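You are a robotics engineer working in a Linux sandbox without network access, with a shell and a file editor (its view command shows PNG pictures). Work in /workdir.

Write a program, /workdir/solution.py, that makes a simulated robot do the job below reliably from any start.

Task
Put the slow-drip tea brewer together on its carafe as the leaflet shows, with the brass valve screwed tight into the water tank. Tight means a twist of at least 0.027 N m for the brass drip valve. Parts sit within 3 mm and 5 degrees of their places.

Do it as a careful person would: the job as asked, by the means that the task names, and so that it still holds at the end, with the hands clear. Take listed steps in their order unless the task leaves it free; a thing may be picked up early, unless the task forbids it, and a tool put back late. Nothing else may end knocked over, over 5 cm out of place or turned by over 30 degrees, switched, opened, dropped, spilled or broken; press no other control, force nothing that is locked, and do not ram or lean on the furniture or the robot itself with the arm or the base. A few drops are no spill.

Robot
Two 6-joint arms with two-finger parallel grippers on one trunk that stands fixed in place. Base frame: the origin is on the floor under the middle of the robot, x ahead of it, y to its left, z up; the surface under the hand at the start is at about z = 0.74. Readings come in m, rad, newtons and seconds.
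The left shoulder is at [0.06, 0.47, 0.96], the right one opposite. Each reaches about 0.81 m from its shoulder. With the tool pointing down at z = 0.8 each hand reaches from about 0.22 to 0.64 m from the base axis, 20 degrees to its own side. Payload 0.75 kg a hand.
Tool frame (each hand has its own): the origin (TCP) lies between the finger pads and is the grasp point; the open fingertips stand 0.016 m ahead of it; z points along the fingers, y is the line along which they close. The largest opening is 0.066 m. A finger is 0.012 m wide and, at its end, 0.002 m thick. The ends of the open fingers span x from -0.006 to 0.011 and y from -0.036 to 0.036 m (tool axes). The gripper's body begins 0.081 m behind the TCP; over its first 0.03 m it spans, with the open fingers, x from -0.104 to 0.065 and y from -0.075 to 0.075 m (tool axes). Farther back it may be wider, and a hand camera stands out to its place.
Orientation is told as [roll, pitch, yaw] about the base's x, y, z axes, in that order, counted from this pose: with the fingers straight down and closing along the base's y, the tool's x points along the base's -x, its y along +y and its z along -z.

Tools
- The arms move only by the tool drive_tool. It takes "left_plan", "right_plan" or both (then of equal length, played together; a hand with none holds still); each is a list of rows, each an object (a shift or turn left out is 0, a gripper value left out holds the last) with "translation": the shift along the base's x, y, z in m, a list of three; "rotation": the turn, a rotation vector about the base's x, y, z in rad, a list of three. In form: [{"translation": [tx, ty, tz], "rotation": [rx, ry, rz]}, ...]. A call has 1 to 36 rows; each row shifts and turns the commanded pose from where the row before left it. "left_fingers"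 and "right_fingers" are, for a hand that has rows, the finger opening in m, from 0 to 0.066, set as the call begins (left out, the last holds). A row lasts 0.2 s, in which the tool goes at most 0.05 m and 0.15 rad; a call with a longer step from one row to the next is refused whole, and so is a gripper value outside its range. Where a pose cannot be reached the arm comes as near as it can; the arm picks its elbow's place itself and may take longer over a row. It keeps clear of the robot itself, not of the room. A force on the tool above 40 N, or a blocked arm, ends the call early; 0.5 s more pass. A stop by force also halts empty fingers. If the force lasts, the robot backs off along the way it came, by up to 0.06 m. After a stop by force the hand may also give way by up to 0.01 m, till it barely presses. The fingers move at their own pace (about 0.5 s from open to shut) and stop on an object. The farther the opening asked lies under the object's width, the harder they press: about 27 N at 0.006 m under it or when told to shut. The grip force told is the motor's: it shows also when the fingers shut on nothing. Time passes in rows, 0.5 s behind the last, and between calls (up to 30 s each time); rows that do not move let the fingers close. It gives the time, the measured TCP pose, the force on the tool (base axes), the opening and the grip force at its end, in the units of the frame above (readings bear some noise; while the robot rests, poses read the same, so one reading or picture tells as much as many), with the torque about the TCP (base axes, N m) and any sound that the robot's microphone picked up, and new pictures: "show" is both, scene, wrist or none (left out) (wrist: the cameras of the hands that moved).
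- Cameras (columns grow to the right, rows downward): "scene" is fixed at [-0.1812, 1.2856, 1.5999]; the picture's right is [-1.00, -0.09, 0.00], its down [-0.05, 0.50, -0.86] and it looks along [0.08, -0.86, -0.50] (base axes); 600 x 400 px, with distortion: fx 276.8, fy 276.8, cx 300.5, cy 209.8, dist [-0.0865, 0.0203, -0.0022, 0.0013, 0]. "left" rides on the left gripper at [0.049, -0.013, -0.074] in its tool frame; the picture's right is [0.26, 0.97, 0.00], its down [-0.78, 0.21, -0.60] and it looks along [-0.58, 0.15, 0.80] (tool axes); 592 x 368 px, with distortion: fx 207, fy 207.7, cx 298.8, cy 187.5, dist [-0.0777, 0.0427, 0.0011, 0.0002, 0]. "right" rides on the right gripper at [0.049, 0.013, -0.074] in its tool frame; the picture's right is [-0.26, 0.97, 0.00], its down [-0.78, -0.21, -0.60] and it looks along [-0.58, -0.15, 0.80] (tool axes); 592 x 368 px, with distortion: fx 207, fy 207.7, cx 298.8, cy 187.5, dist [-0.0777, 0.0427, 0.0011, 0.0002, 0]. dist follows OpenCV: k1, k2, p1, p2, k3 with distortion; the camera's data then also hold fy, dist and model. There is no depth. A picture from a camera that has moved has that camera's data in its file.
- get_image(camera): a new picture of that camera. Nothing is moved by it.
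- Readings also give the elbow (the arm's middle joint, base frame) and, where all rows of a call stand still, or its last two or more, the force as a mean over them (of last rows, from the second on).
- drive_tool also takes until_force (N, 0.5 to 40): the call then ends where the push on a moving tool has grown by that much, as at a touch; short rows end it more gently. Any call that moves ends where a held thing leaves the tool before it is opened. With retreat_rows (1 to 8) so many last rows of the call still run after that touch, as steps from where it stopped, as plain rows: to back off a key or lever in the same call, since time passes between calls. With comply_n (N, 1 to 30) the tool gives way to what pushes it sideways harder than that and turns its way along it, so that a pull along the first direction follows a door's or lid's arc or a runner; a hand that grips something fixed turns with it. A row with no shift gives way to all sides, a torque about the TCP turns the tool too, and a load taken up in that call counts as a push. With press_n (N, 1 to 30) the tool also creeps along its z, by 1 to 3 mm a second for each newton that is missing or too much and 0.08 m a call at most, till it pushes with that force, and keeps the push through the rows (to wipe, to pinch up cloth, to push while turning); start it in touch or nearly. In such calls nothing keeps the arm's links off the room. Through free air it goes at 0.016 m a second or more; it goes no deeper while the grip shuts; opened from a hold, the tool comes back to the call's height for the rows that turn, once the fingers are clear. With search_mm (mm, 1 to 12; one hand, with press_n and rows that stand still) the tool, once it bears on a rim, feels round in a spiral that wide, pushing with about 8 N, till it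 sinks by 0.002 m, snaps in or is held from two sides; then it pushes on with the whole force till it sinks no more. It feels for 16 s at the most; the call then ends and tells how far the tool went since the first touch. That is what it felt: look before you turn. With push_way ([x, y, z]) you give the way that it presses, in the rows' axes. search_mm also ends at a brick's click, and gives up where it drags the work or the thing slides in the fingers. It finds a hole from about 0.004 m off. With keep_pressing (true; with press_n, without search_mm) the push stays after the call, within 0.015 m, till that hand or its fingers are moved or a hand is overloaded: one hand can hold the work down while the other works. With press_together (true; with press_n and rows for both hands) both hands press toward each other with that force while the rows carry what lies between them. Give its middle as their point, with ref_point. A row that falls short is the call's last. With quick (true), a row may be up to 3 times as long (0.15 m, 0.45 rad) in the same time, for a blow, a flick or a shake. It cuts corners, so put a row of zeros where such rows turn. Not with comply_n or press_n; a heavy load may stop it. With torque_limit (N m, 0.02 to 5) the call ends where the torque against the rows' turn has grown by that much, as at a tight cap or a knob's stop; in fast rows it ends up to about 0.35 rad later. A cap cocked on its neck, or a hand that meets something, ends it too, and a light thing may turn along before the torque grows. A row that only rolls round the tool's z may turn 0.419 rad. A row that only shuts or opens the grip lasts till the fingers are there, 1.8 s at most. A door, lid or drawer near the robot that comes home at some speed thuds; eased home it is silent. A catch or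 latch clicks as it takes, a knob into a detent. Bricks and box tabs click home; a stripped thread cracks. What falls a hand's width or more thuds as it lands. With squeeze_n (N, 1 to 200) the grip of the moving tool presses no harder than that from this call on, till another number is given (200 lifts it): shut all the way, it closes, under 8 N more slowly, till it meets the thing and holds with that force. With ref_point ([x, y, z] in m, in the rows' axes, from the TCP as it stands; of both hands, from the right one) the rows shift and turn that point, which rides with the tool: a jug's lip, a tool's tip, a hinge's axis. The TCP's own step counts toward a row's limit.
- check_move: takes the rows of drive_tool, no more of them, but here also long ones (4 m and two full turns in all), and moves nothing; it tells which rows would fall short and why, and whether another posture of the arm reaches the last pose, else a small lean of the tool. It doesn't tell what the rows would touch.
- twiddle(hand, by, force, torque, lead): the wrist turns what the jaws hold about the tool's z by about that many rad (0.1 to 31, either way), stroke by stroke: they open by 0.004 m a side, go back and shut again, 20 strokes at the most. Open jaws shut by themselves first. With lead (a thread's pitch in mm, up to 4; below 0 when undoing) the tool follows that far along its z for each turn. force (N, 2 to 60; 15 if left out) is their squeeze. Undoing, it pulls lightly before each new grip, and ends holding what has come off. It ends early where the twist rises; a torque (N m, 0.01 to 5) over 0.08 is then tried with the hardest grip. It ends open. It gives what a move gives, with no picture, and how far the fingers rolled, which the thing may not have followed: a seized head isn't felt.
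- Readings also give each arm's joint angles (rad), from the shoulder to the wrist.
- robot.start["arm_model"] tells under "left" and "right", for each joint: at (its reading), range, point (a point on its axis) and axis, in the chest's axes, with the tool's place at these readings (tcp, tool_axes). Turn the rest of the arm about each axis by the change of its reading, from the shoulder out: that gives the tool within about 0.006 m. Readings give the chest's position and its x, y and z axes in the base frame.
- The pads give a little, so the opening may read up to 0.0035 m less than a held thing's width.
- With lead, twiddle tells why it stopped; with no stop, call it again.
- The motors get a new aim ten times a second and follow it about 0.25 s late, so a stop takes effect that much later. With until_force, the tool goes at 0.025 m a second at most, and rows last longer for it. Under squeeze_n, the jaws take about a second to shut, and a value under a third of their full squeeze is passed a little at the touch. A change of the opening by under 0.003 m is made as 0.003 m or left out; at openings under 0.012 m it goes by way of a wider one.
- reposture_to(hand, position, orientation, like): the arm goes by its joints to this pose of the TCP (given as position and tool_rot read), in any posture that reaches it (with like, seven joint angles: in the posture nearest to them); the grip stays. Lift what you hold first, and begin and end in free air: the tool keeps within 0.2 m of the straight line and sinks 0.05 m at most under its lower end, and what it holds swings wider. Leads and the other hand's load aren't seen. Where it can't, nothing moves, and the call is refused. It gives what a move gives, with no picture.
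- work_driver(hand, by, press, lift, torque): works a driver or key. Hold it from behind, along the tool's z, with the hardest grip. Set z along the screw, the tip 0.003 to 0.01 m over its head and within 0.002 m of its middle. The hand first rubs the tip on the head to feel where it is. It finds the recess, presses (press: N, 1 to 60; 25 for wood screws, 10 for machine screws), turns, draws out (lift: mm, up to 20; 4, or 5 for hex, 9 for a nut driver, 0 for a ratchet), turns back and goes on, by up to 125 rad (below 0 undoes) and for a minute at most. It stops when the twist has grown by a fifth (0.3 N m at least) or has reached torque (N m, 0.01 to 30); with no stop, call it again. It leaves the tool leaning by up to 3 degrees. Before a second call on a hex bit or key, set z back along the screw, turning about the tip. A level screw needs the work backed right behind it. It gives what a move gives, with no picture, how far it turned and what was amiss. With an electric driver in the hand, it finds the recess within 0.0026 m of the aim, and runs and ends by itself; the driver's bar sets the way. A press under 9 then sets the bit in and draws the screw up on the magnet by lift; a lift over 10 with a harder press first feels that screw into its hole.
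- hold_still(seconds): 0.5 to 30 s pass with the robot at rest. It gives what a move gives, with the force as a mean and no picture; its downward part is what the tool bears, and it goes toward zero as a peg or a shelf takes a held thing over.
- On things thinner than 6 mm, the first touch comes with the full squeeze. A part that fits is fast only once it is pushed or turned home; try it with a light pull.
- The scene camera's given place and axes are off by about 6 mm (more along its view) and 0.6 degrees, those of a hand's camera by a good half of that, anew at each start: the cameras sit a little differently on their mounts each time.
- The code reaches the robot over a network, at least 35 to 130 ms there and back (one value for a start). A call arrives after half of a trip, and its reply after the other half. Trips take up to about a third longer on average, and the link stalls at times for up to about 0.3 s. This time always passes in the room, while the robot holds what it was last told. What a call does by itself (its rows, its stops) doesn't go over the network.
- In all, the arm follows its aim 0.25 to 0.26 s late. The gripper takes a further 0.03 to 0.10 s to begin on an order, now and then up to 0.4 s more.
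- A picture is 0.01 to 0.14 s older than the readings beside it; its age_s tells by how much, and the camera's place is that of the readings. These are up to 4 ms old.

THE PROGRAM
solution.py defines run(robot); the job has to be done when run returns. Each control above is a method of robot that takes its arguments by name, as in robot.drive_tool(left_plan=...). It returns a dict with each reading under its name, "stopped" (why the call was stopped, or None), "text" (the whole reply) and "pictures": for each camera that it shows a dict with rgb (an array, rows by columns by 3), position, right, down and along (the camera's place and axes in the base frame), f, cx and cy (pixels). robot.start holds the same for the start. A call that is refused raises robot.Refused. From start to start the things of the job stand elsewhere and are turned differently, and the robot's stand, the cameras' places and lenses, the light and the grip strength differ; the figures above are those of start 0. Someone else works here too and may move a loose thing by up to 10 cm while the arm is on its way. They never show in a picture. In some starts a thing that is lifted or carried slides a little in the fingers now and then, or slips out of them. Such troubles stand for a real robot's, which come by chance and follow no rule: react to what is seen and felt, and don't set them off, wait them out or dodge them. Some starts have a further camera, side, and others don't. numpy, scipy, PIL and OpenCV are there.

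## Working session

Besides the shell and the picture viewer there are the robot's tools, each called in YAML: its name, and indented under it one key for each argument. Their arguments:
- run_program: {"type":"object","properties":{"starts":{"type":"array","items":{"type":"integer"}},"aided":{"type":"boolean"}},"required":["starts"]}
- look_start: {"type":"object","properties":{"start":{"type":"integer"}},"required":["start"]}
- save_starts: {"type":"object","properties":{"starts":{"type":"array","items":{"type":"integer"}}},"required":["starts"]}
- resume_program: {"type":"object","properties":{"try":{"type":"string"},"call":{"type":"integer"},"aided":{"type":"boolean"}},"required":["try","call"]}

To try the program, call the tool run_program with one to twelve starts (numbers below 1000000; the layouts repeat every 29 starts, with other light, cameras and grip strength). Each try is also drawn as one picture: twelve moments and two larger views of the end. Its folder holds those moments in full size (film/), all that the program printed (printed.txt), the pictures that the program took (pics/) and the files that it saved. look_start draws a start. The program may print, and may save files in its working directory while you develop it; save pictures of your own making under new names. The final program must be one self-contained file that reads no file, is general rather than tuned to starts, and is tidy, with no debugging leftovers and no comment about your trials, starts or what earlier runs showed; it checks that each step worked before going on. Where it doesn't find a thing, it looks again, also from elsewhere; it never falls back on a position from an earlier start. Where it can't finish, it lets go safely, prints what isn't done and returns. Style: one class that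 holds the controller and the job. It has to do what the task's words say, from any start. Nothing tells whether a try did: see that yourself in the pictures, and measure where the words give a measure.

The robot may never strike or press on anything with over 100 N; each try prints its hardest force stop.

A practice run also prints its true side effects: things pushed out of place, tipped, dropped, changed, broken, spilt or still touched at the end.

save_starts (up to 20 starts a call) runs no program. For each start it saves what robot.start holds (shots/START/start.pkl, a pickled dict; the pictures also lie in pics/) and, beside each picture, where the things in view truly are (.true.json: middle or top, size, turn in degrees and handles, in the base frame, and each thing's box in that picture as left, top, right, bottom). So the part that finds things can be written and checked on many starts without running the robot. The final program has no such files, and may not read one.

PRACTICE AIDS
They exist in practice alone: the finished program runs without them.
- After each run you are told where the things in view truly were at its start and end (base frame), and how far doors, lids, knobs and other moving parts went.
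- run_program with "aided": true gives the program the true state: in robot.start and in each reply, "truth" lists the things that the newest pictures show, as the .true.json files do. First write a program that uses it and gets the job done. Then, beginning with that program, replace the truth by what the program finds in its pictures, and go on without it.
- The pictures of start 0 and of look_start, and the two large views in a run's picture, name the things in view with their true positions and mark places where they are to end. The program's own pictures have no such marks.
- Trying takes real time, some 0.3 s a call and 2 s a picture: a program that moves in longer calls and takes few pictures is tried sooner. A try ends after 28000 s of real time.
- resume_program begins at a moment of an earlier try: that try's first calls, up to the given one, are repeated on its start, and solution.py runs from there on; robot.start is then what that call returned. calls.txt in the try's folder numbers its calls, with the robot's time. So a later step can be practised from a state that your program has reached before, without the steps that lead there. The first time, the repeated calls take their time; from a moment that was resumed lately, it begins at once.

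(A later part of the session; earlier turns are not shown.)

```bash
cd /workdir && cat src/g_job.py
```

```text
    # ------------------------------------------------------------------ handling

    def park(self, hand):
        if norm(self.pose(hand)[0] - PARKING[hand]) > 0.05:
            self.travel(hand, PARKING[hand], attitude(0))

    def make_room(self, hand):
        """Takes the other hand out of this one's way."""
        self.park(HANDS[hand == "left"])

    def back_off(self, hand):
        """Draws the open hand back along its fingers."""
        at, rotation = self.pose(hand)
        self.line(hand, at - STANDOFF * rotation[:, 2], rotation, step=0.01)

    def lift(self, hand, height):
        at, rotation = self.pose(hand)
        self.line(hand, at + UP * height, rotation, step=0.01)

    def holds(self, hand, name):
        return -0.004 < self.gap(hand) - 2 * PARTS[name][0] * MM < 0.004

    def check_hold(self, hand):
        load = self.arms[hand].load
        if load and not self.holds(hand, load.name):
            raise Mishap(f"the {load.name} has slipped out of the fingers")

    def lost(self, name, what):
        self.missing.add(name)
        return Mishap(f"the {name} {what}")

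    def pick(self, plan):
        """Takes a part, looking at it twice on the way in, and lifts it."""
        hand, rotation, name = plan.hand, plan.pick, plan.goal.name
        body = self.body(name)
        at = self.grip_pose(body, rotation)[0]
        self.travel(hand, at - STANDOFF * rotation[:, 2], rotation)
        for way in (0.5, 0):
            found = self.locate(self.look(hand), body)
            if found is None:
                raise self.lost(name, "is not where it was")
            self.note(found)
            rotation = swivel(body.axis, self.body(name).axis) @ rotation
            body, before = posed(name, found.foot, self.body(name).axis), at
            at = self.grip_pose(body, rotation)[0]
            if norm(at - before) > 0.02:
                raise Mishap(f"the {name} has been moved")
            self.line(hand, at - way * STANDOFF * rotation[:, 2], rotation, step=0.01)
        self.settle(hand, at, rotation, PINCH, across=1.5 * MM)
        self.fingers(hand, (2 * PARTS[name][0] - 6) * MM)
        if not self.holds(hand, name):
            raise self.lost(name, "was not between the fingers")
        at, axes = self.pose(hand)
        self.arms[hand].load = posed(name, (body.foot - at) @ axes * [1, 0, 1], unit(body.axis @ axes * [1, 0, 1]))
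        self.arms[hand].lean = plan.lean
        self.lift(hand, rise(body))
        self.check_hold(hand)

    def rest_pose(self, plan, foot):
        """The tool's pose, about as planned, that brings the held part's foot to this place."""
        load = self.arms[plan.hand].load
        rotation = swivel(plan.put @ load.axis, plan.goal.axis) @ plan.put
        return foot - rotation @ load.foot, rotation

    def take_aim(self, plan):
        """Brings the held part over its place, sees how both truly stand, and gives the place."""
        hand, goal, load = plan.hand, plan.goal, self.arms[plan.hand].load
        for further in (0, 0.015, 0.03):
            at, axes = self.rest_pose(plan, goal.foot + UP * rise(goal))
            self.travel(hand, at + self.peep(goal, axes) + further * unit(0.3 * UP + axes[:, 1]), axes)
            view = self.look(hand)
            held = self.locate_load(view)
            if held:
                at, axes = view.tool
                load.foot, load.axis = (held.foot - at) @ axes, held.axis @ axes
            if not on_tower(goal):
                return goal.foot
            top = held and self.locate_top(view, held)
            if top:
                return self.rim(view, top) + UP * (self.seat(load.name) - self.seat(top.name) - PARTS[top.name][2] * MM)
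        if held is None:
            raise Mishap(f"the {load.name} sits askew in the fingers")
        raise self.lost(self.built.pop(), "is not where it was set down")

    def has_slid(self, hand):
        view, load = self.look(hand), self.arms[hand].load
        held, (at, axes) = self.locate_load(view), view.tool
        return held is None or norm((held.foot - at) @ axes - load.foot) > 0.004

    def lower(self, plan, place, height):
        """Lets the held part down from this height over a place; tells whether it got there."""
        hand = plan.hand
        self.settle(hand, *self.rest_pose(plan, place + UP * height), self.arms[hand].load.foot)
        at, axes = self.rest_pose(plan, place)
        for beyond in 0, 0.0025:
            self.line(hand, at - UP * beyond, axes, step=0.004, learn=False)
            self.check_hold(hand)
            short = self.pose(hand)[0][2] - at[2]
            if short < 0.0015:
                break
        return short < 0.004

    def thread(self, plan, place):
        """Feels for the nut with the valve's tip. Once in, it is fast, so it barely rises between tries."""
        for spot in place, *circle(place, 0.0015, 4):
            self.lower(plan, spot, 0.012)
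            view = self.look(plan.hand)
            valve, tank = self.locate_load(view), self.locate(view, self.body("tank"))
            at, axes = view.tool
            foot = valve.foot if valve else at + axes @ self.arms[plan.hand].load.foot
            seat = tank.foot[2] + self.seat("valve") - self.seat("tank") if tank else place[2]
            if foot[2] - (seat + place[2]) / 2 < 0.004:
                return True
        return False

    def set_down(self, plan):
        """Brings the held part onto its seat, aiming anew if it slides or sticks; gives the place."""
        hand, goal, name = plan.hand, plan.goal, plan.goal.name
        entry = ENTRY[name] * MM if on_tower(goal) else 0.011 * (name == "valve")
        for attempt in range(4):
            place = self.take_aim(plan)
            if on_tower(goal) and name != "valve":
                self.plumb.setdefault(hand, place[:2] - self.drift)
                if attempt == 0:    # The part has some play on the one below; that keeps the tower plumb.
                    place[:2] -= unit(self.drift) * min(0.8 * norm(self.drift), 0.0007)
            for height in rise(goal), entry + 0.008:
                self.line(hand, *self.rest_pose(plan, place + UP * height), step=0.01)
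                self.check_hold(hand)
            if name == "valve" and on_tower(goal):
                down = self.thread(plan, place)
            elif attempt < 2 and self.has_slid(hand):
                down = False
            else:
                down = self.lower(plan, place - UP * 0.002 * (not on_tower(goal)), entry + 0.005) or not on_tower(goal)
            if down:
                return place
            self.lift(hand, self.rest_pose(plan, place)[0][2] + rise(goal) - self.pose(hand)[0][2])
        raise Mishap(f"the {name} does not go down to its place")

    def put(self, plan):
        """Sets the held part down on the table or on the tower, lets go, and checks how it rests."""
        hand, goal, name = plan.hand, plan.goal, plan.goal.name
        place = self.set_down(plan)
        self.fingers(hand, OPEN)
        self.arms[hand].load = None
        self.note(posed(name, place, goal.axis))
        self.back_off(hand)
        view = self.look(hand)
        found = self.locate(view, posed(name, place, goal.axis))
        if found is None:
            raise self.lost(name, "is not where it was set down")
        self.note(found)
        if on_tower(goal):
            off = found.foot - place
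            if norm(off[:2]) > 0.005 or off[2] > 0.004 or found.axis[2] < np.cos(0.08):
                raise Mishap(f"the {name} is not seated")
            if name != "valve":
                self.drift = self.rim(view, found)[:2] - self.plumb[hand]

    def carry(self, plan):
        self.tries[plan.goal.name, plan.hand, plan.lean] += 1
        self.make_room(plan.hand)
        self.pick(plan)
        self.put(plan)

    def sight_knob(self, hand, roll):
        """Looks at the tank from over the valve's knob, and gives the pose for gripping that."""
        rotation = attitude(heading_to(hand, self.feet["valve"]), roll=roll)
        self.swing(hand, self.grip_pose(self.body("valve"), rotation)[0] + UP * 0.012, rotation)
        view = self.look(hand)
        tank = self.locate(view, self.body("tank"))
        if tank is None:
            raise Mishap("the tank is not to be seen under the hand")
        foot = self.rim(view, tank) + UP * (self.seat("valve") - self.seat("tank") - 0.072)
        for name in self.built:
            self.feet[name] = np.r_[foot[:2], self.feet[name][2]]
        return self.grip_pose(posed("valve", foot), rotation)

    def take_knob(self, hand, at, rotation):
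        self.line(hand, at, rotation)
        self.settle(hand, at, rotation, PINCH * UP, across=0.8 * MM)
        self.fingers(hand, 0)
        if not self.holds(hand, "valve"):
            raise Mishap("the valve's knob was not between the fingers")

    def leave_knob(self, hand, at):
        self.fingers(hand, 0.028)
        self.line(hand, at + UP * 0.012, self.pose(hand)[1])
        self.fingers(hand, OPEN)
        if not self.arms[hand].anchored:
            self.anchor(hand)

    def stroke(self, hand, force, angle):
        """Turns the valve's knob once from a fresh grip: (how far it went, whether it met a stop).

        The hand presses down meanwhile, or the tank would turn along before the valve is tight."""
        at, rotation = self.sight_knob(hand, -STROKE)
        self.take_knob(hand, at, rotation)
        self.bear(hand, force)
        start = self.joints(hand)[5]
        stopped = not self.roll(hand, angle - STROKE, 0.14 if angle > 2 else 0.06, torque_limit=TWIST)
        turned = self.joints(hand)[5] - start
        self.bear(hand, 0)
        self.leave_knob(hand, at)
        return turned, stopped

    def true_up(self, hand):
        """Shifts the upper parts within their play until the tank stands over the carafe's axis."""
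        for tries_left in range(3, -1, -1):
            at, rotation = self.sight_knob(hand, 0)
            middle = self.feet["tank"][:2]
            self.drift = middle - self.plumb.setdefault(hand, middle - self.drift)
            if norm(self.drift) < 0.0012 or not tries_left:
                return
            shift = -np.r_[self.drift, 0]
            x, y, _ = shift @ rotation
            rotation = rotation @ about_z(np.arctan(-x / y))
            self.swing(hand, at + UP * 0.012, rotation)
            self.take_knob(hand, at, rotation)
            # The tank goes a little too far at first, to bring the parts under it along.
            for beyond in UP * 0.002 + 0.001 * unit(shift), np.zeros(3):
                self.settle(hand, at + shift + beyond, rotation, PINCH * UP, across=0.6 * MM, height=1.5 * MM)
            self.leave_knob(hand, at + shift)

    def screw(self, hand):
        """Runs the valve down its thread and tightens it until the wrist feels it stop."""
        self.make_room(hand)
        rotation = attitude(heading_to(hand, self.feet["valve"]))
        self.travel(hand, self.grip_pose(self.body("valve"), rotation)[0] + UP * 0.03, rotation)
        total = 0
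        for _ in range(6):
            turned, stopped = self.stroke(hand, 4, 2 * STROKE)
            total += turned
            if total > 2.3 * 2 * np.pi or (stopped and total > 1.9 * 2 * np.pi):
                break
        self.tight = any(self.stroke(hand, force, 1.0)[1] for force in (10, 11, 12))
        if not self.tight:
            raise Mishap("the valve has not come tight")
        self.true_up(hand)
        self.back_off(hand)

    def recover(self):
        """Frees the hands after a mishap; a part that is still held goes back on the table."""
        for hand, arm in self.arms.items():
            load = arm.load
            if load and self.holds(hand, load.name):
                grip = SimpleNamespace(hand=hand, lean=arm.lean, merit=1)
                for goal in self.standing_places(load.name) + self.lying_places(load.name):
                    plan = self.plan_carry([grip], goal, self.feet)
                    if plan:
                        self.put(plan)
                        break
                else:
                    raise Trouble(f"there is nowhere to put the {load.name}")
            elif load:
                at, axes = self.pose(hand)
                self.note(posed(load.name, np.r_[(at + axes @ load.foot)[:2], TABLE]))
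                self.missing.add(load.name)
                arm.load = None
                self.lift(hand, 0.02)
                self.fingers(hand, OPEN)
            elif self.gap(hand) < OPEN - 0.004:
                self.fingers(hand, OPEN)
                self.back_off(hand)

    # ------------------------------------------------------------------ the job

    def top(self):
        return [name for name in self.built if name != "valve"][-1]

    def advance(self):
        """Takes the next step toward the finished brewer."""
        name = list(PARTS)[len(self.built)]
        if self.missing:
            self.search(min(self.missing, key=list(PARTS).index))
            if not self.built:
                self.site, self.plumb = None, {}
            return
        if "valve" not in self.toppled and not on_tower(self.body("valve")):
            self.holder = self.feet["valve"]
        if self.site is None:
            self.site = self.choose_site()
        blockers = [] if self.built else self.in_the_way(self.site)[0]
        if blockers:
            self.carry(self.plan_detour(blockers[0]))
        elif "valve" in self.built and not self.tight:
            self.screw("left")
        else:
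            if self.built or norm(self.feet[name][:2] - self.site) > 0.001:
                plan = self.plan_stacking(self.body(name), self.site)
                self.carry(plan or self.plan_detour(name))
                if plan is None:
                    return
            self.built.append(name)
            self.site = self.feet[name][:2]

    def work(self):
        self.survey()
        for _ in range(45):
            try:
                self.recover()
                if len(self.built) == len(PARTS):
                    for hand in HANDS:
                        self.park(hand)
                    return
                self.advance()
            except Mishap as mishap:
                print(f"{mishap}; trying again")
        raise Trouble("too much has gone wrong")

    def give_up(self, why):
        """Lets go of what is held where that is safe, clears the hands and tells what is left."""
        try:
            self.recover()
            for hand in HANDS:
                self.park(hand)
        except (Mishap, Trouble, self.robot.Refused) as error:
            print(f"The hands are not clear: {error}")
        left = [f"placing the {name}" for name in PARTS if name not in self.built]
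        print(f"Stopped: {why}. Not done: {', '.join(left + ['tightening the valve'] * (not self.tight))}.")


def run(robot):
    brewer = Brewer(robot)
    try:
        brewer.work()
        print("The brewer is put together and its valve is tight.")
    except (Trouble, robot.Refused) as error:
        brewer.give_up(error)
```

```bash
cd /workdir && cat src/c_see.py src/d_fit.py src/e_find.py
```

```text
    # ------------------------------------------------------------------ seeing

    def mount(self, hand, error=None):
        """The camera's pose in the tool frame."""
        error = self.arms[hand].mount if error is None else error
        place, angles = CAMERA[hand]
        axes = Rotation.from_euler("xyz", angles, degrees=True).as_matrix()
        return np.array(place) * MM + axes @ error[:3], axes @ turn(error[3:])

    def look(self, hand):
        """A new picture from a hand's camera, taken at rest."""
        self.drive(hand, [self.arms[hand].aim])
        picture = self.robot.get_image(camera=hand)["pictures"][hand]
        view = SimpleNamespace(
            hand=hand, rgb=picture["rgb"], gap=self.gap(hand), features={},
            q=inverse(hand, *self.reading(hand)), dist=picture.get("dist", np.zeros(5)),
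            focal=np.array([picture["f"], picture.get("fy", picture["f"])]),
            centre=np.array([picture["cx"], picture["cy"]]))
        self.place_view(view)
        return view

    def place_view(self, view):
        """Gives a view its camera's pose by the present calibration, and masks the fingers."""
        view.tool = position, rotation = forward(view.hand, view.q + self.arms[view.hand].offsets)
        shift, axes = self.mount(view.hand)
        view.position, view.axes = position + rotation @ shift, rotation @ axes
        view.free = np.zeros(view.rgb.shape[:2], np.float32)
        view.free[3:-3, 3:-3] = 1
        for side in (1, -1):
            hull = (np.array(FINGER_HULL) * MM + [0, view.gap / 2, 0]) * [1, side, 1]
            pixels = project(view, position + hull @ rotation.T)
            cv2.fillConvexPoly(view.free, cv2.convexHull(np.round(pixels).astype(np.int32)), 0)
        view.free = cv2.erode(view.free, np.ones((5, 5)))

    def fit_fingers(self, hand, views):
        """Finds how the camera sits on the hand from the outline of the open fingers."""
        image = np.exp(np.mean([np.log(v.rgb.mean(2) + 15) for v in views], 0)).astype(np.float32)
        points, tangents = [], []
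        for side in (1, -1):
            for start, end, count in FINGER_EDGES:
                edge = (np.linspace(start, end, count) * MM + [0, views[0].gap / 2, 0]) * [1, side, 1]
                points.append(edge)
                tangents.append(np.tile(side * unit(edge[-1] - edge[0]), (count, 1)))
        points, tangents = np.vstack(points), np.vstack(tangents)

        def outline(error, shifts=0):
            camera = SimpleNamespace(**vars(views[0]))
            camera.position, camera.axes = self.mount(hand, error)
            return project_edges(camera, points - shifts, tangents)

        def step(blur, pixels, normals):
            smooth = cv2.GaussianBlur(image, (0, 0), blur)
            return sample(smooth, pixels + 1.3 * blur * normals) - sample(smooth, pixels - 1.3 * blur * normals)

        across, along = np.arange(-12, 12.1, 1.5) * MM, np.arange(-18, 18.1, 2) * MM
        shifts = lattice(across, across, along)
        scores = step(2.0, *outline(np.zeros(6), (shifts @ self.mount(hand, np.zeros(6))[1].T)[:, None]))
        error = np.r_[shifts[np.minimum(scores, 30).mean(1).argmax()], 0, 0, 0]
        for span in (5, 2):
            pixels, normals = outline(error)
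            offsets = np.arange(-span, span + 0.01, 0.125)
            profile = step(0.8, pixels[:, None] + offsets[:, None] * normals[:, None], normals[:, None])
            found = pixels + offsets[profile.argmax(1), None] * normals
            error = least_squares(
                lambda e: np.r_[((outline(e)[0] - found) * normals).sum(1) / 0.5, e / MOUNT_DOUBT],
                error, x_scale=MOUNT_DOUBT, loss="soft_l1").x
        self.arms[hand].mount = self.arms[hand].mount_seen = error
        return np.median(abs(((outline(error)[0] - found) * normals).sum(1)))


    @staticmethod
    def features(view, body, blur):
        """Per pixel, by direction: how marked an edge is, and how the picture gets less green."""
        tint = TINTS.get(body.name, PALE if body.axis[2] > 0.85 else GREY)
        if (tint, blur) not in view.features:
            def slopes(image):
                return [cv2.Sobel(image, -1, dx, 1 - dx, ksize=1) * (blur / 1.4) for dx in (1, 0)]

            def against_surround(size, floor):
                return view.free / (cv2.GaussianBlur(size, (0, 0), 2 + 1.5 * blur) + floor)

            smooth = cv2.GaussianBlur(view.rgb.astype(np.float32), (0, 0), blur)
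            dx, dy = slopes(smooth)
            size = np.sqrt((dx * dx + dy * dy).sum(2)) + 1e-6
            edge = np.array([(dx * dx - dy * dy).sum(2), 2 * (dx * dy).sum(2)]) / size * against_surround(size, 3)
            pale = np.array(slopes(np.log(smooth + 15) @ np.float32(tint)))
            view.features[tint, blur] = np.dstack([*edge, *(pale * against_surround(np.hypot(*pale), 0.01))])
        return view.features[tint, blur]

    @staticmethod
    def hidden(points, eye, body):
        """Whether a part stands between each point and the eye."""
        rays, start = eye - points, points - body.foot
        rise, height = rays @ body.axis, start @ body.axis
        rays, start = rays - rise[:, None] * body.axis, start - height[:, None] * body.axis
        nearest = -(rays * start).sum(1) / ((rays * rays).sum(1) + 1e-12)
        behind = np.zeros(len(points), bool)
        for radius, bottom, top in np.array(WALLS[body.name])[:, :3] * MM + [-0.0004, 0.0004, -0.0004]:
            ends = np.sort((np.array([[bottom], [top]]) - height) / (rise + 1e-12), axis=0)
            along = np.clip(nearest, np.maximum(ends[0], 0), ends[1])
            behind |= (ends[1] > 0) & (ends[0] < 1) & (norm(start + along[:, None] * rays, axis=1) < radius)
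        return behind

    @staticmethod
    def edges(view, body, circles, spacing):
        """Points on a part's circles and on the flanks of its walls: (points, outward, tangents, weights)."""
        eye = view.position - body.foot
        front = eye - (eye @ body.axis) * body.axis
        apart, front = norm(front), unit(front)
        side = np.cross(body.axis, front)
        rows = []
        for radius, height, half, *weight in circles:
            count = 4 * int(np.pi * radius / spacing / 2 + 2)
            angle = (np.arange(count)[:, None] + 0.5) * 2 * np.pi / count
            angle = angle[half * (np.cos(angle[:, 0]) - radius * MM / apart) >= 0]
            out = np.cos(angle) * front + np.sin(angle) * side
            rows.append((radius * out + height * body.axis, out, np.cross(body.axis, out), weight + 0 * angle))
        for radius, bottom, top, *weight in WALLS[body.name]:
            cosine = radius * MM / apart
            heights = np.arange(bottom + 1, top, spacing * max(1, norm(eye) / apart))[:, None]
            for sign in (1, -1) if cosine < 0.95 else ():
                out = cosine * front + sign * np.sqrt(1 - cosine ** 2) * side + 0 * heights
                rows.append((radius * out + heights * body.axis, out, body.axis + 0 * heights, weight + 0 * heights))
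        points, *rest = (np.vstack(column) for column in zip(*rows))
        return body.foot + points * MM, *rest

    def upright_edges(self, view, body, spacing):
        """The edges that show of a part from above."""
        points, _, tangents, _ = edges = self.edges(view, body, CIRCLES[body.name], spacing)
        if body.name in GLASS:
            return edges
        height, radius = (points - body.foot) @ body.axis, norm(np.cross(points - body.foot, body.axis), axis=1)
        inside = (radius < 0.026) & (body.name != "valve") & (abs(tangents @ body.axis) < 0.5)
        shown = inside | ~self.hidden(points, view.position, body)
        for bore, lip, *_ in np.array(CIRCLES[body.name]) * MM:
            rays = view.position - points
            at_lip = points + rays * ((lip - height) / (rays @ body.axis))[:, None]
            shown &= ~inside | (lip < height + MM) | (norm(np.cross(at_lip - body.foot, body.axis), axis=1) < bore)
        return [column[shown] for column in edges]

    def toppled_edges(self, view, body, spacing):
        """The edges that show of a part from its side. What faces down mirrors the table's colour."""
        circles = [(radius, end, WHOLE, 0.3, 0) for radius, *ends, _, _ in WALLS[body.name] for end in ends]
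        circles += [(28.5, STRIPE + side, NEAR, 0.4, -1.5) for side in (2, -2) if body.name == "tank"]
        points, _, tangents, weights = self.edges(view, body, circles, spacing)
        rays = unit(points - view.position)
        across = unit(np.cross(rays, tangents))
        plus, minus = (self.hidden(points + 0.15 * rays + way * across, view.position, body) for way in (0.002, -0.002))
        border = (plus != minus) & (weights[:, 1] == 0)
        beside_stripe = (points - body.foot - STRIPE * MM * body.axis) @ body.axis * (across @ body.axis)
        outward = across * np.where(border, 1.0 * minus - plus, np.sign(beside_stripe))[:, None]
        weights[border] = [0.5, 0.2] - np.clip(0.6 + 2 * outward[border, 2:], 0, 1) * [0, 1]
        shown = border | ~self.hidden(points, view.position, body)
        return [column[shown] for column in (points, outward, tangents, weights)]

    def outline(self, view, body, screens=(), spacing=3.0):
        """The visible edge points of a part, their normals in the picture and their weights."""
        edges = self.upright_edges if body.axis[2] > 0.85 else self.toppled_edges
        points, outward, tangents, weights = edges(view, body, spacing)
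        shown = weights.any(1)
        for screen in screens:
            if screen.name not in GLASS:
                shown &= ~self.hidden(points + 0.003 * unit(screen.foot - points), view.position, screen)
        pixels, normals = project_edges(view, points, tangents)
        normals *= np.sign(((project(view, points + 1e-4 * outward) - pixels) * normals).sum(1))[:, None]
        x, y = normals.T
        weights = np.c_[x * x - y * y, 2 * x * y, x, y] * weights[:, [0, 0, 1, 1]]
        return points[shown], normals[shown], weights[shown]

    def fit(self, view, body, ways, spans, doubts, screens=()):
        """The pose near a guess in which a part's outline matches the picture best.

        The part may shift along the first three of ways and turn about the others, as far as
        spans in the search and by about doubts in truth."""
        spans, doubts, tall = np.array(spans), np.array(doubts), PARTS[body.name][1] * MM

        def moved(x, points):
            pivot = body.foot + tall * body.axis
            spin = turn(x[..., 3:] @ ways[3:])
            return (pivot + x[..., :3] @ ways[:3])[..., None, :] + (points - pivot) @ np.swapaxes(spin, -1, -2)

        def placed(x):
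            foot, top = moved(x, np.array([body.foot, body.foot + body.axis]))
            return posed(body.name, foot, top - foot)

        def flow(x, points, normals):
            at = placed(x)
            arms = points - at.foot - tall * at.axis
            steps = [points + 1e-5 * way for way in ways[:3]] + [points + 1e-5 * np.cross(way, arms) for way in ways[3:]]
            return ((project(view, np.array(steps)) - project(view, points)) * normals).sum(-1).T / 1e-5

        points, normals, weights = self.outline(view, body, spacing=6)
        pace = np.sqrt((flow(0 * spans, points, normals) ** 2).mean(0))
        counts = np.round(spans * pace / 1.7).astype(int)
        trials = lattice(*[np.arange(-n, n + 1) * span / max(n, 1) for n, span in zip(counts, spans)])
        points, normals, weights = self.outline(view, body, screens, spacing=6)
        if len(points) < 10:
            return None
        coarse = self.features(view, body, 1.4)
        scores = np.concatenate([np.einsum("npk,pk->n", sample(coarse, project(view, moved(some, points))), weights)
                                 for some in np.array_split(trials, len(trials) // 500 + 1)])
        best = None
        for first in (True, False, False, False):
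            x = 0 * spans if first else trials[scores.argmax()]
            scores[norm((trials - x) * pace, axis=1) < 2.5] = -np.inf
            offsets = np.arange(-4, 4.1, 0.25)
            for width in (2, 1.3, 0.9, 0.6):
                points, normals, weights = self.outline(view, placed(x), screens)
                pixels, slope = project(view, points), flow(x, points, normals)
                near = sample(self.features(view, body, 0.7), pixels[:, None] + offsets[:, None] * normals[:, None])
                profile, step = np.einsum("pok,pk->po", near, weights), 0 * x
                for _ in range(5):
                    pull = np.maximum(profile, 0) ** 2 * np.exp(-0.5 * ((offsets - (slope @ step)[:, None]) / width) ** 2)
                    pull /= 2 * np.maximum(pull.sum(1, keepdims=True), 3 * width)
                    firmness = slope.T @ (pull.sum(1, keepdims=True) * slope) + np.diag(doubts ** -2.0)
                    step = np.linalg.solve(firmness, slope.T @ (pull @ offsets) - x / doubts ** 2)
                x = x + step
            found = placed(x)
            points, normals, weights = self.outline(view, found, screens)
            pixels, sizes = project(view, points), norm(weights[:, :2], axis=1) + norm(weights[:, 2:], axis=1)
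            match, free = (sample(self.features(view, body, 0.7), pixels) * weights).sum(), sample(view.free, pixels) @ sizes
            found.score, found.seen, found.shown, found.spread = match / (free + 10), free, free / (sizes.sum() + 1), np.linalg.inv(firmness)
            if best is None or found.score > best.score:
                best = found
        return best

    def locate(self, view, guess, span=0.025):
        """A part that rests about as guessed, or None."""
        if guess.axis[2] < 1:
            found = self.fit(view, guess, np.eye(3)[[0, 1, 2, 2]], [span, span, 0, 0.35], [0.03, 0.03, 0.004, 0.3])
            return found if found and found.score > LEAST_TOPPLED_MATCH else None
        found = self.fit(view, guess, np.eye(3)[FIVE_WAYS],
                         [span, span, 0.004, 0, 0], [0.03, 0.03, 0.005, 0.025, 0.025])
        return found if found and found.score > LEAST_MATCH[guess.name] else None

    def locate_load(self, view):
        """The held part, which may have slid or swivelled between the pads."""
        load, (at, axes) = self.arms[view.hand].load, view.tool
        guess = posed(load.name, at + axes @ load.foot, axes @ load.axis)
        found = self.fit(view, guess, axes.T[FIVE_WAYS], [0.012, 0, 0.016, 0, 0.2], [0.01, 0.001, 0.01, 0.02, 0.1])
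        return found if found and found.score > 0.7 * LEAST_MATCH[load.name] else None

    def locate_top(self, view, held):
        """The tower's top part, seen past the held one."""
        name = self.top()
        guess = posed(name, np.r_[self.feet[name][:2], TABLE + self.seat(name)])
        found = self.fit(view, guess, np.eye(3)[FIVE_WAYS],
                         [0.014, 0.014, 0.004, 0, 0], [0.01, 0.01, 0.004, 0.015, 0.015], [held])
        return found if found and found.score > 0.65 * LEAST_MATCH[name] else None

    def rim(self, view, body):
        """The middle of a tower part's top. One view tells a distance poorly, so its known height weighs in."""
        tall = PARTS[body.name][2] * MM
        ray = body.foot + body.axis * tall - view.position
        return view.position + ray * (0.35 + 0.65 * (TABLE + self.seat(body.name) + tall - view.position[2]) / ray[2])

    # ------------------------------------------------------------------ finding

    @staticmethod
    def likeness(view, colour):
        """How much each pixel has a colour, judged against the table's in the same picture."""
        if "hues" not in view.features:
            red, green, blue = np.log(cv2.GaussianBlur(view.rgb.astype(np.float32), (0, 0), 0.8) + 12).transpose(2, 0, 1)
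            hues = np.dstack([red - green, blue - green, green])
            greenish = (hues[..., :2].max(2) < -0.02) & (hues[..., :2].sum(2) < -0.1) & (view.free > 0)
            view.features["hues"] = hues - (np.median(hues[greenish], 0) if greenish.any() else 0)
        if colour not in view.features:
            mean, spread = np.float32(COLOURS[colour])
            view.features[colour] = np.exp(-0.5 * (((view.features["hues"] - mean) / spread) ** 2).sum(2)) * view.free
        return view.features[colour]

    def blobs(self, view, colour, inner, outer, height):
        """The likeliest places where a ring of this colour (mm) lies at this height, with table around it."""
        ground = GROUND + UP * height
        pixels, rays = project(view, ground), ground - view.position
        radii = np.hypot(*np.mgrid[-14:15, -14:15]) * CELL / MM

        def ring(image, low, high):
            kernel = np.float32((radii >= low) & (radii <= high))
            return cv2.filter2D(sample(image, pixels), -1, kernel / kernel.sum())

        same, around = self.likeness(view, colour), ring(view.free, outer + 8, outer + 22) + 0.1
        fitness = ring(same, inner, outer) - ring(same, outer + 8, outer + 22) / around
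        fitness *= ring(self.likeness(view, "table"), outer + 10, outer + 26) > 0.25 * around
        fitness *= (norm(rays, axis=-1) < 0.52) & (unit(rays)[..., 2] < -0.38) & (rays @ view.axes[:, 2] > 0.05)
        places = []
        while fitness.max() > 0.15 and len(places) < (2 if colour in ("black", "flowers", "copper") else 4):
            places.append(ground[np.unravel_index(fitness.argmax(), fitness.shape)])
            fitness[norm(ground - places[-1], axis=-1) < 0.05] = 0
        return places

    def spot(self, view, name, loose):
        """The likely sightings of a part that stands on the table; loose allows for a poorly known camera."""
        *patch, height = PATCHES[name]
        sightings = []
        for place in self.blobs(view, *patch, self.floor(name) + height * MM):
            ray, far = unit(place - view.position), norm(place - view.position)
            side = unit(np.cross(ray, view.axes[:, 1]))
            ways = np.array([side, np.cross(ray, side), ray, *np.eye(3)[:2]])
            depth, tilt = (0.12 * far, 0.05) if loose else (0.02 * far, 0.015)
            found = self.fit(view, posed(name, place - UP * height * MM), ways,
                             [0.01, 0.01, depth, 0, 0], [0.02, 0.02, depth, tilt, tilt])
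            if found and name in GLASS:
                middle, rim = (sample(view.features["hues"], project(view, circle(found.foot + 0.014 * UP, r)))[:, 0]
                               for r in (0.005, 0.018))
                if (middle.mean() - rim.mean() > 0.05) != (name == "tank"):      # the tank's brass nut
                    continue
            if found and found.shown > 0.75 and found.score > LEAST_MATCH[name]:
                found.view = view
                found.top = (found.foot + found.axis * PARTS[name][2] * MM - view.position) @ view.axes
                sightings.append(found)
        return sightings

    def spot_toppled(self, view, name, others):
        """The likely sightings of a part that has toppled, apart from the places of others."""
        *patch, height, along = TOPPLED_PATCHES[name]
        sightings = []
        for place in self.blobs(view, *patch, TABLE + height * MM):
            if self.margin(place[:2]) > 0 and all(norm(place[:2] - foot[:2]) > 0.03 for foot in others):
                fits = []
                for tilt, lift in RESTS[name]:
                    for yaw in np.arange(10) * np.pi / 5:
                        axis = slanted(yaw, tilt)
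                        foot = np.r_[(place - axis * along * MM)[:2], TABLE + lift * MM]
                        fits.append(self.locate(view, posed(name, foot, axis), 0.018))
                fits = [found for found in fits if found and found.shown > 0.75]
                sightings += sorted(fits, key=lambda found: found.score)[-1:]
        return sightings

    def gather(self, views, names, loose=False):
        """Groups what the views show by place, and gives each part the group most like it."""
        sightings, groups = [], []
        for view in views:
            self.place_view(view)
            sightings += [sighting for name in names for sighting in self.spot(view, name, loose)]
            view.features.clear()
        for sighting in sorted(sightings, key=lambda s: -s.score):
            apart = [norm(np.mean([s.foot[:2] for s in group], 0) - sighting.foot[:2]) for group in groups]
            if apart and min(apart) < (0.05 if loose else 0.03):
                groups[np.argmin(apart)].append(sighting)
            else:
                groups.append([sighting])
        own = [[[s for s in group if s.name == name] for group in groups] for name in names]
        ranks = np.array([[sum(s.score / 2 ** i for i, s in enumerate(group)) for group in row] for row in own])
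        return {names[i]: own[i][j] for i, j in zip(*linear_sum_assignment(ranks, maximize=True)) if own[i][j]}

    def calibrate(self, found):
        """Solves for the arms' joint offsets and the camera mounts, so that the sightings agree."""
        tops = np.array([np.r_[self.middle(group)[:2], self.floor(name) + PARTS[name][2] * MM]
                         for name, group in found.items()])
        seen = [(s.view.hand, s.view.q, s.top, i) for i, group in enumerate(found.values()) for s in group]
        seen = {hand: [np.array(column) for column in zip(*[row[1:] for row in seen if row[0] == hand])]
                for hand in HANDS}

        def misses(x):
            places, terms = tops + np.c_[x[24:].reshape(-1, 2), 0 * tops[:, 2]], [x[24:] / 0.05]
            for hand, (offsets, mount) in zip(HANDS, x[:24].reshape(2, 2, 6)):
                terms += [offsets / 0.04, (mount - self.arms[hand].mount_seen) / np.repeat([0.0005, 0.003], 3)]
                if seen[hand]:
                    q, top, which = seen[hand]
                    (position, rotation), (shift, axes) = forward(hand, q + offsets), self.mount(hand, mount)
                    local = (np.einsum("ni,nij->nj", places[which] - position, rotation) - shift) @ axes
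                    far = norm(local, axis=1, keepdims=True)
                    terms += [(np.cross(local, unit(top)) / np.hypot(0.0005, 0.002 * far)).ravel(),
                              (norm(top, axis=1) / far[:, 0] - 1) / 0.03]
            return np.concatenate(terms)

        x = np.concatenate([np.r_[arm.offsets, arm.mount] for arm in self.arms.values()] + [np.zeros(2 * len(tops))])
        x = least_squares(misses, x, loss="soft_l1", x_scale=0.01, max_nfev=30).x
        x = least_squares(misses, x, loss="cauchy", f_scale=2, x_scale=0.01, max_nfev=30).x
        for arm, (offsets, mount) in zip(self.arms.values(), x[:24].reshape(2, 2, 6)):
            arm.offsets, arm.mount = offsets, mount
        for name, top, shift in zip(found, tops, x[24:].reshape(-1, 2)):
            self.feet[name] = np.r_[top[:2] + shift, self.floor(name)]

    @staticmethod
    def middle(sightings):
        return np.median([s.foot for s in sightings], 0)

    @staticmethod
    def floor(name):
        """The height of a loose part's foot; the valve stands in its holder."""
        return TABLE + 0.011 * (name == "valve")

    def survey(self):
        """Looks the table over, which also shows how the arms and their cameras truly sit."""
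        views = []
        for hand in HANDS:
            self.anchor(hand)
        self.swing("right", PARKING["right"], attitude(0))
        for hand in HANDS:
            own = []
            for row in SURVEY:
                self.swing(hand, *self.viewpoint(hand, *row))
                own.append(self.look(hand))
            self.swing(hand, PARKING[hand], attitude(0))
            self.fit_fingers(hand, own)
            views += own
        for loose in (True, False):
            found = self.gather(views, [name for name in PARTS if not (loose and name in GLASS)], loose)
            if not found:
                raise Trouble("none of the parts is to be seen")
            self.calibrate(found)
        self.missing -= set(found)
        self.map_table(views)
        self.map_outlooks(views)

    @staticmethod
    def viewpoint(hand, x, y, z, lean, swerve):
        side = np.sign(SHOULDER[hand][1])
        place = np.array([x, side * y, z])
        return place, attitude(heading_to(hand, place) + side * swerve, lean)

    def map_table(self, views):
        """Finds how far each place on the table is from its edge."""
        ground, shown, green = GROUND + UP * TABLE, 0, 0
        for view in views:
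            self.place_view(view)
            pixels, rays = project(view, ground), ground - view.position
            close = (norm(rays, axis=-1) < 0.6) & (rays @ view.axes[:, 2] > 0.05)
            shown += close * sample(view.free, pixels)
            green += close * (sample(self.likeness(view, "table"), pixels) > 0.15)
        _, labels, sizes, _ = cv2.connectedComponentsWithStats(np.uint8(green > 0.6 * shown + 0.5), connectivity=4)
        top = np.uint8(labels == 1 + sizes[1:, cv2.CC_STAT_AREA].argmax())
        cv2.fillConvexPoly(top, cv2.convexHull(cv2.findNonZero(top)), 1)
        self.margins = CELL * cv2.distanceTransform(top, cv2.DIST_L2, 5)

    def margin(self, places):
        return sample(self.margins, ((places - GROUND[0, 0, :2]) / CELL)[..., ::-1])

    def map_outlooks(self, views):
        """Lists further poses to look from, and the places that each would show well."""
        places = GROUND[::5, ::5][self.margins[::5, ::5] > 0] + UP * (TABLE + 0.03)
        self.outlooks = SimpleNamespace(places=places, hands=[], joints=[], shown=[])
        for view in views[0], views[-1]:
            camera, (shift, axes) = SimpleNamespace(**vars(view)), self.mount(view.hand)
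            elbow_room = cv2.distanceTransform(np.uint8(view.free), cv2.DIST_L2, 5) / view.focal[0]
            for row in lattice([0.3, 0.38, 0.46, 0.54], np.arange(-0.1, 0.51, 0.1), [0.97, 1.09],
                               [-0.3, -0.1, 0.15, 0.4], [-1, -0.5, 0, 0.5, 1]):
                position, rotation = self.viewpoint(view.hand, *row)
                q = inverse(view.hand, position, rotation)
                if self.slack(q) > 0.1:
                    camera.position, camera.axes = position + rotation @ shift, rotation @ axes
                    rays = places - camera.position
                    whole = sample(elbow_room, project(camera, places)) * (rays @ camera.axes[:, 2]) > 0.055
                    self.outlooks.shown.append(whole & (norm(rays, axis=1) < 0.46) & (unit(rays)[:, 2] < -0.5))
                    self.outlooks.hands.append(view.hand), self.outlooks.joints.append(q)

    def sight(self, view, name):
        """The sightings of a missing part, upright or toppled, away from the other parts."""
        others = [foot for other, foot in self.feet.items() if other not in self.missing]
        sightings = [new for new in self.spot(view, name, False)
                     if all(norm(new.foot[:2] - foot[:2]) > 0.035 for foot in others)]
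        if name in RESTS:
            others += [new.foot for other in (name, *GLASS) for new in self.spot(view, other, False)]
            sightings += self.spot_toppled(view, name, others)
        if name in self.feet and on_tower(self.body(name)):
            sightings += filter(None, [self.locate(view, self.body(name))])
        return sightings

    def note(self, found):
        """Keeps in mind where and how a part rests."""
        name = found.name
        if found.axis[2] < 0.85:
            self.feet[name], self.toppled[name] = found.foot, found.axis
        else:
            self.feet[name] = np.r_[found.foot[:2], TABLE + self.seat(name) if on_tower(found) else self.floor(name)]
            self.toppled.pop(name, None)

    def search(self, name):
        """Looks for a part, first where it last was, until two views agree on its place."""
        outlooks, sightings, tried = self.outlooks, [], []
        places, shown = outlooks.places[:, :2], np.array(outlooks.shown)
        chance = np.exp(-norm(places - self.feet[name][:2], axis=1) / 0.05) if name in self.feet else 0 * places[:, 0] + 1
        cylinders = self.obstacles(self.feet)
        for _ in range(20):
            for i in np.argsort(-(shown @ chance)):
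                hand, q = outlooks.hands[i], outlooks.joints[i]
                if all(abs(q - old).max() > 0.25 for old in tried) and self.clearance(hand, q, cylinders) > 0.03:
                    break
            tried.append(q)
            self.make_room(hand)
            self.travel(hand, *forward(hand, q))
            chance[shown[i]] *= 0.2
            for new in self.sight(self.look(hand), name):
                if any(norm(new.foot - old.foot) < 0.015 and new.axis @ old.axis > 0.96 for old in sightings):
                    self.note(new)
                    return self.missing.remove(name)
                sightings.append(new)
                chance[norm(places - new.foot[:2], axis=1) < 0.03] += chance.sum() / 3
        raise Trouble(f"the {name} is nowhere to be seen on the table")
```

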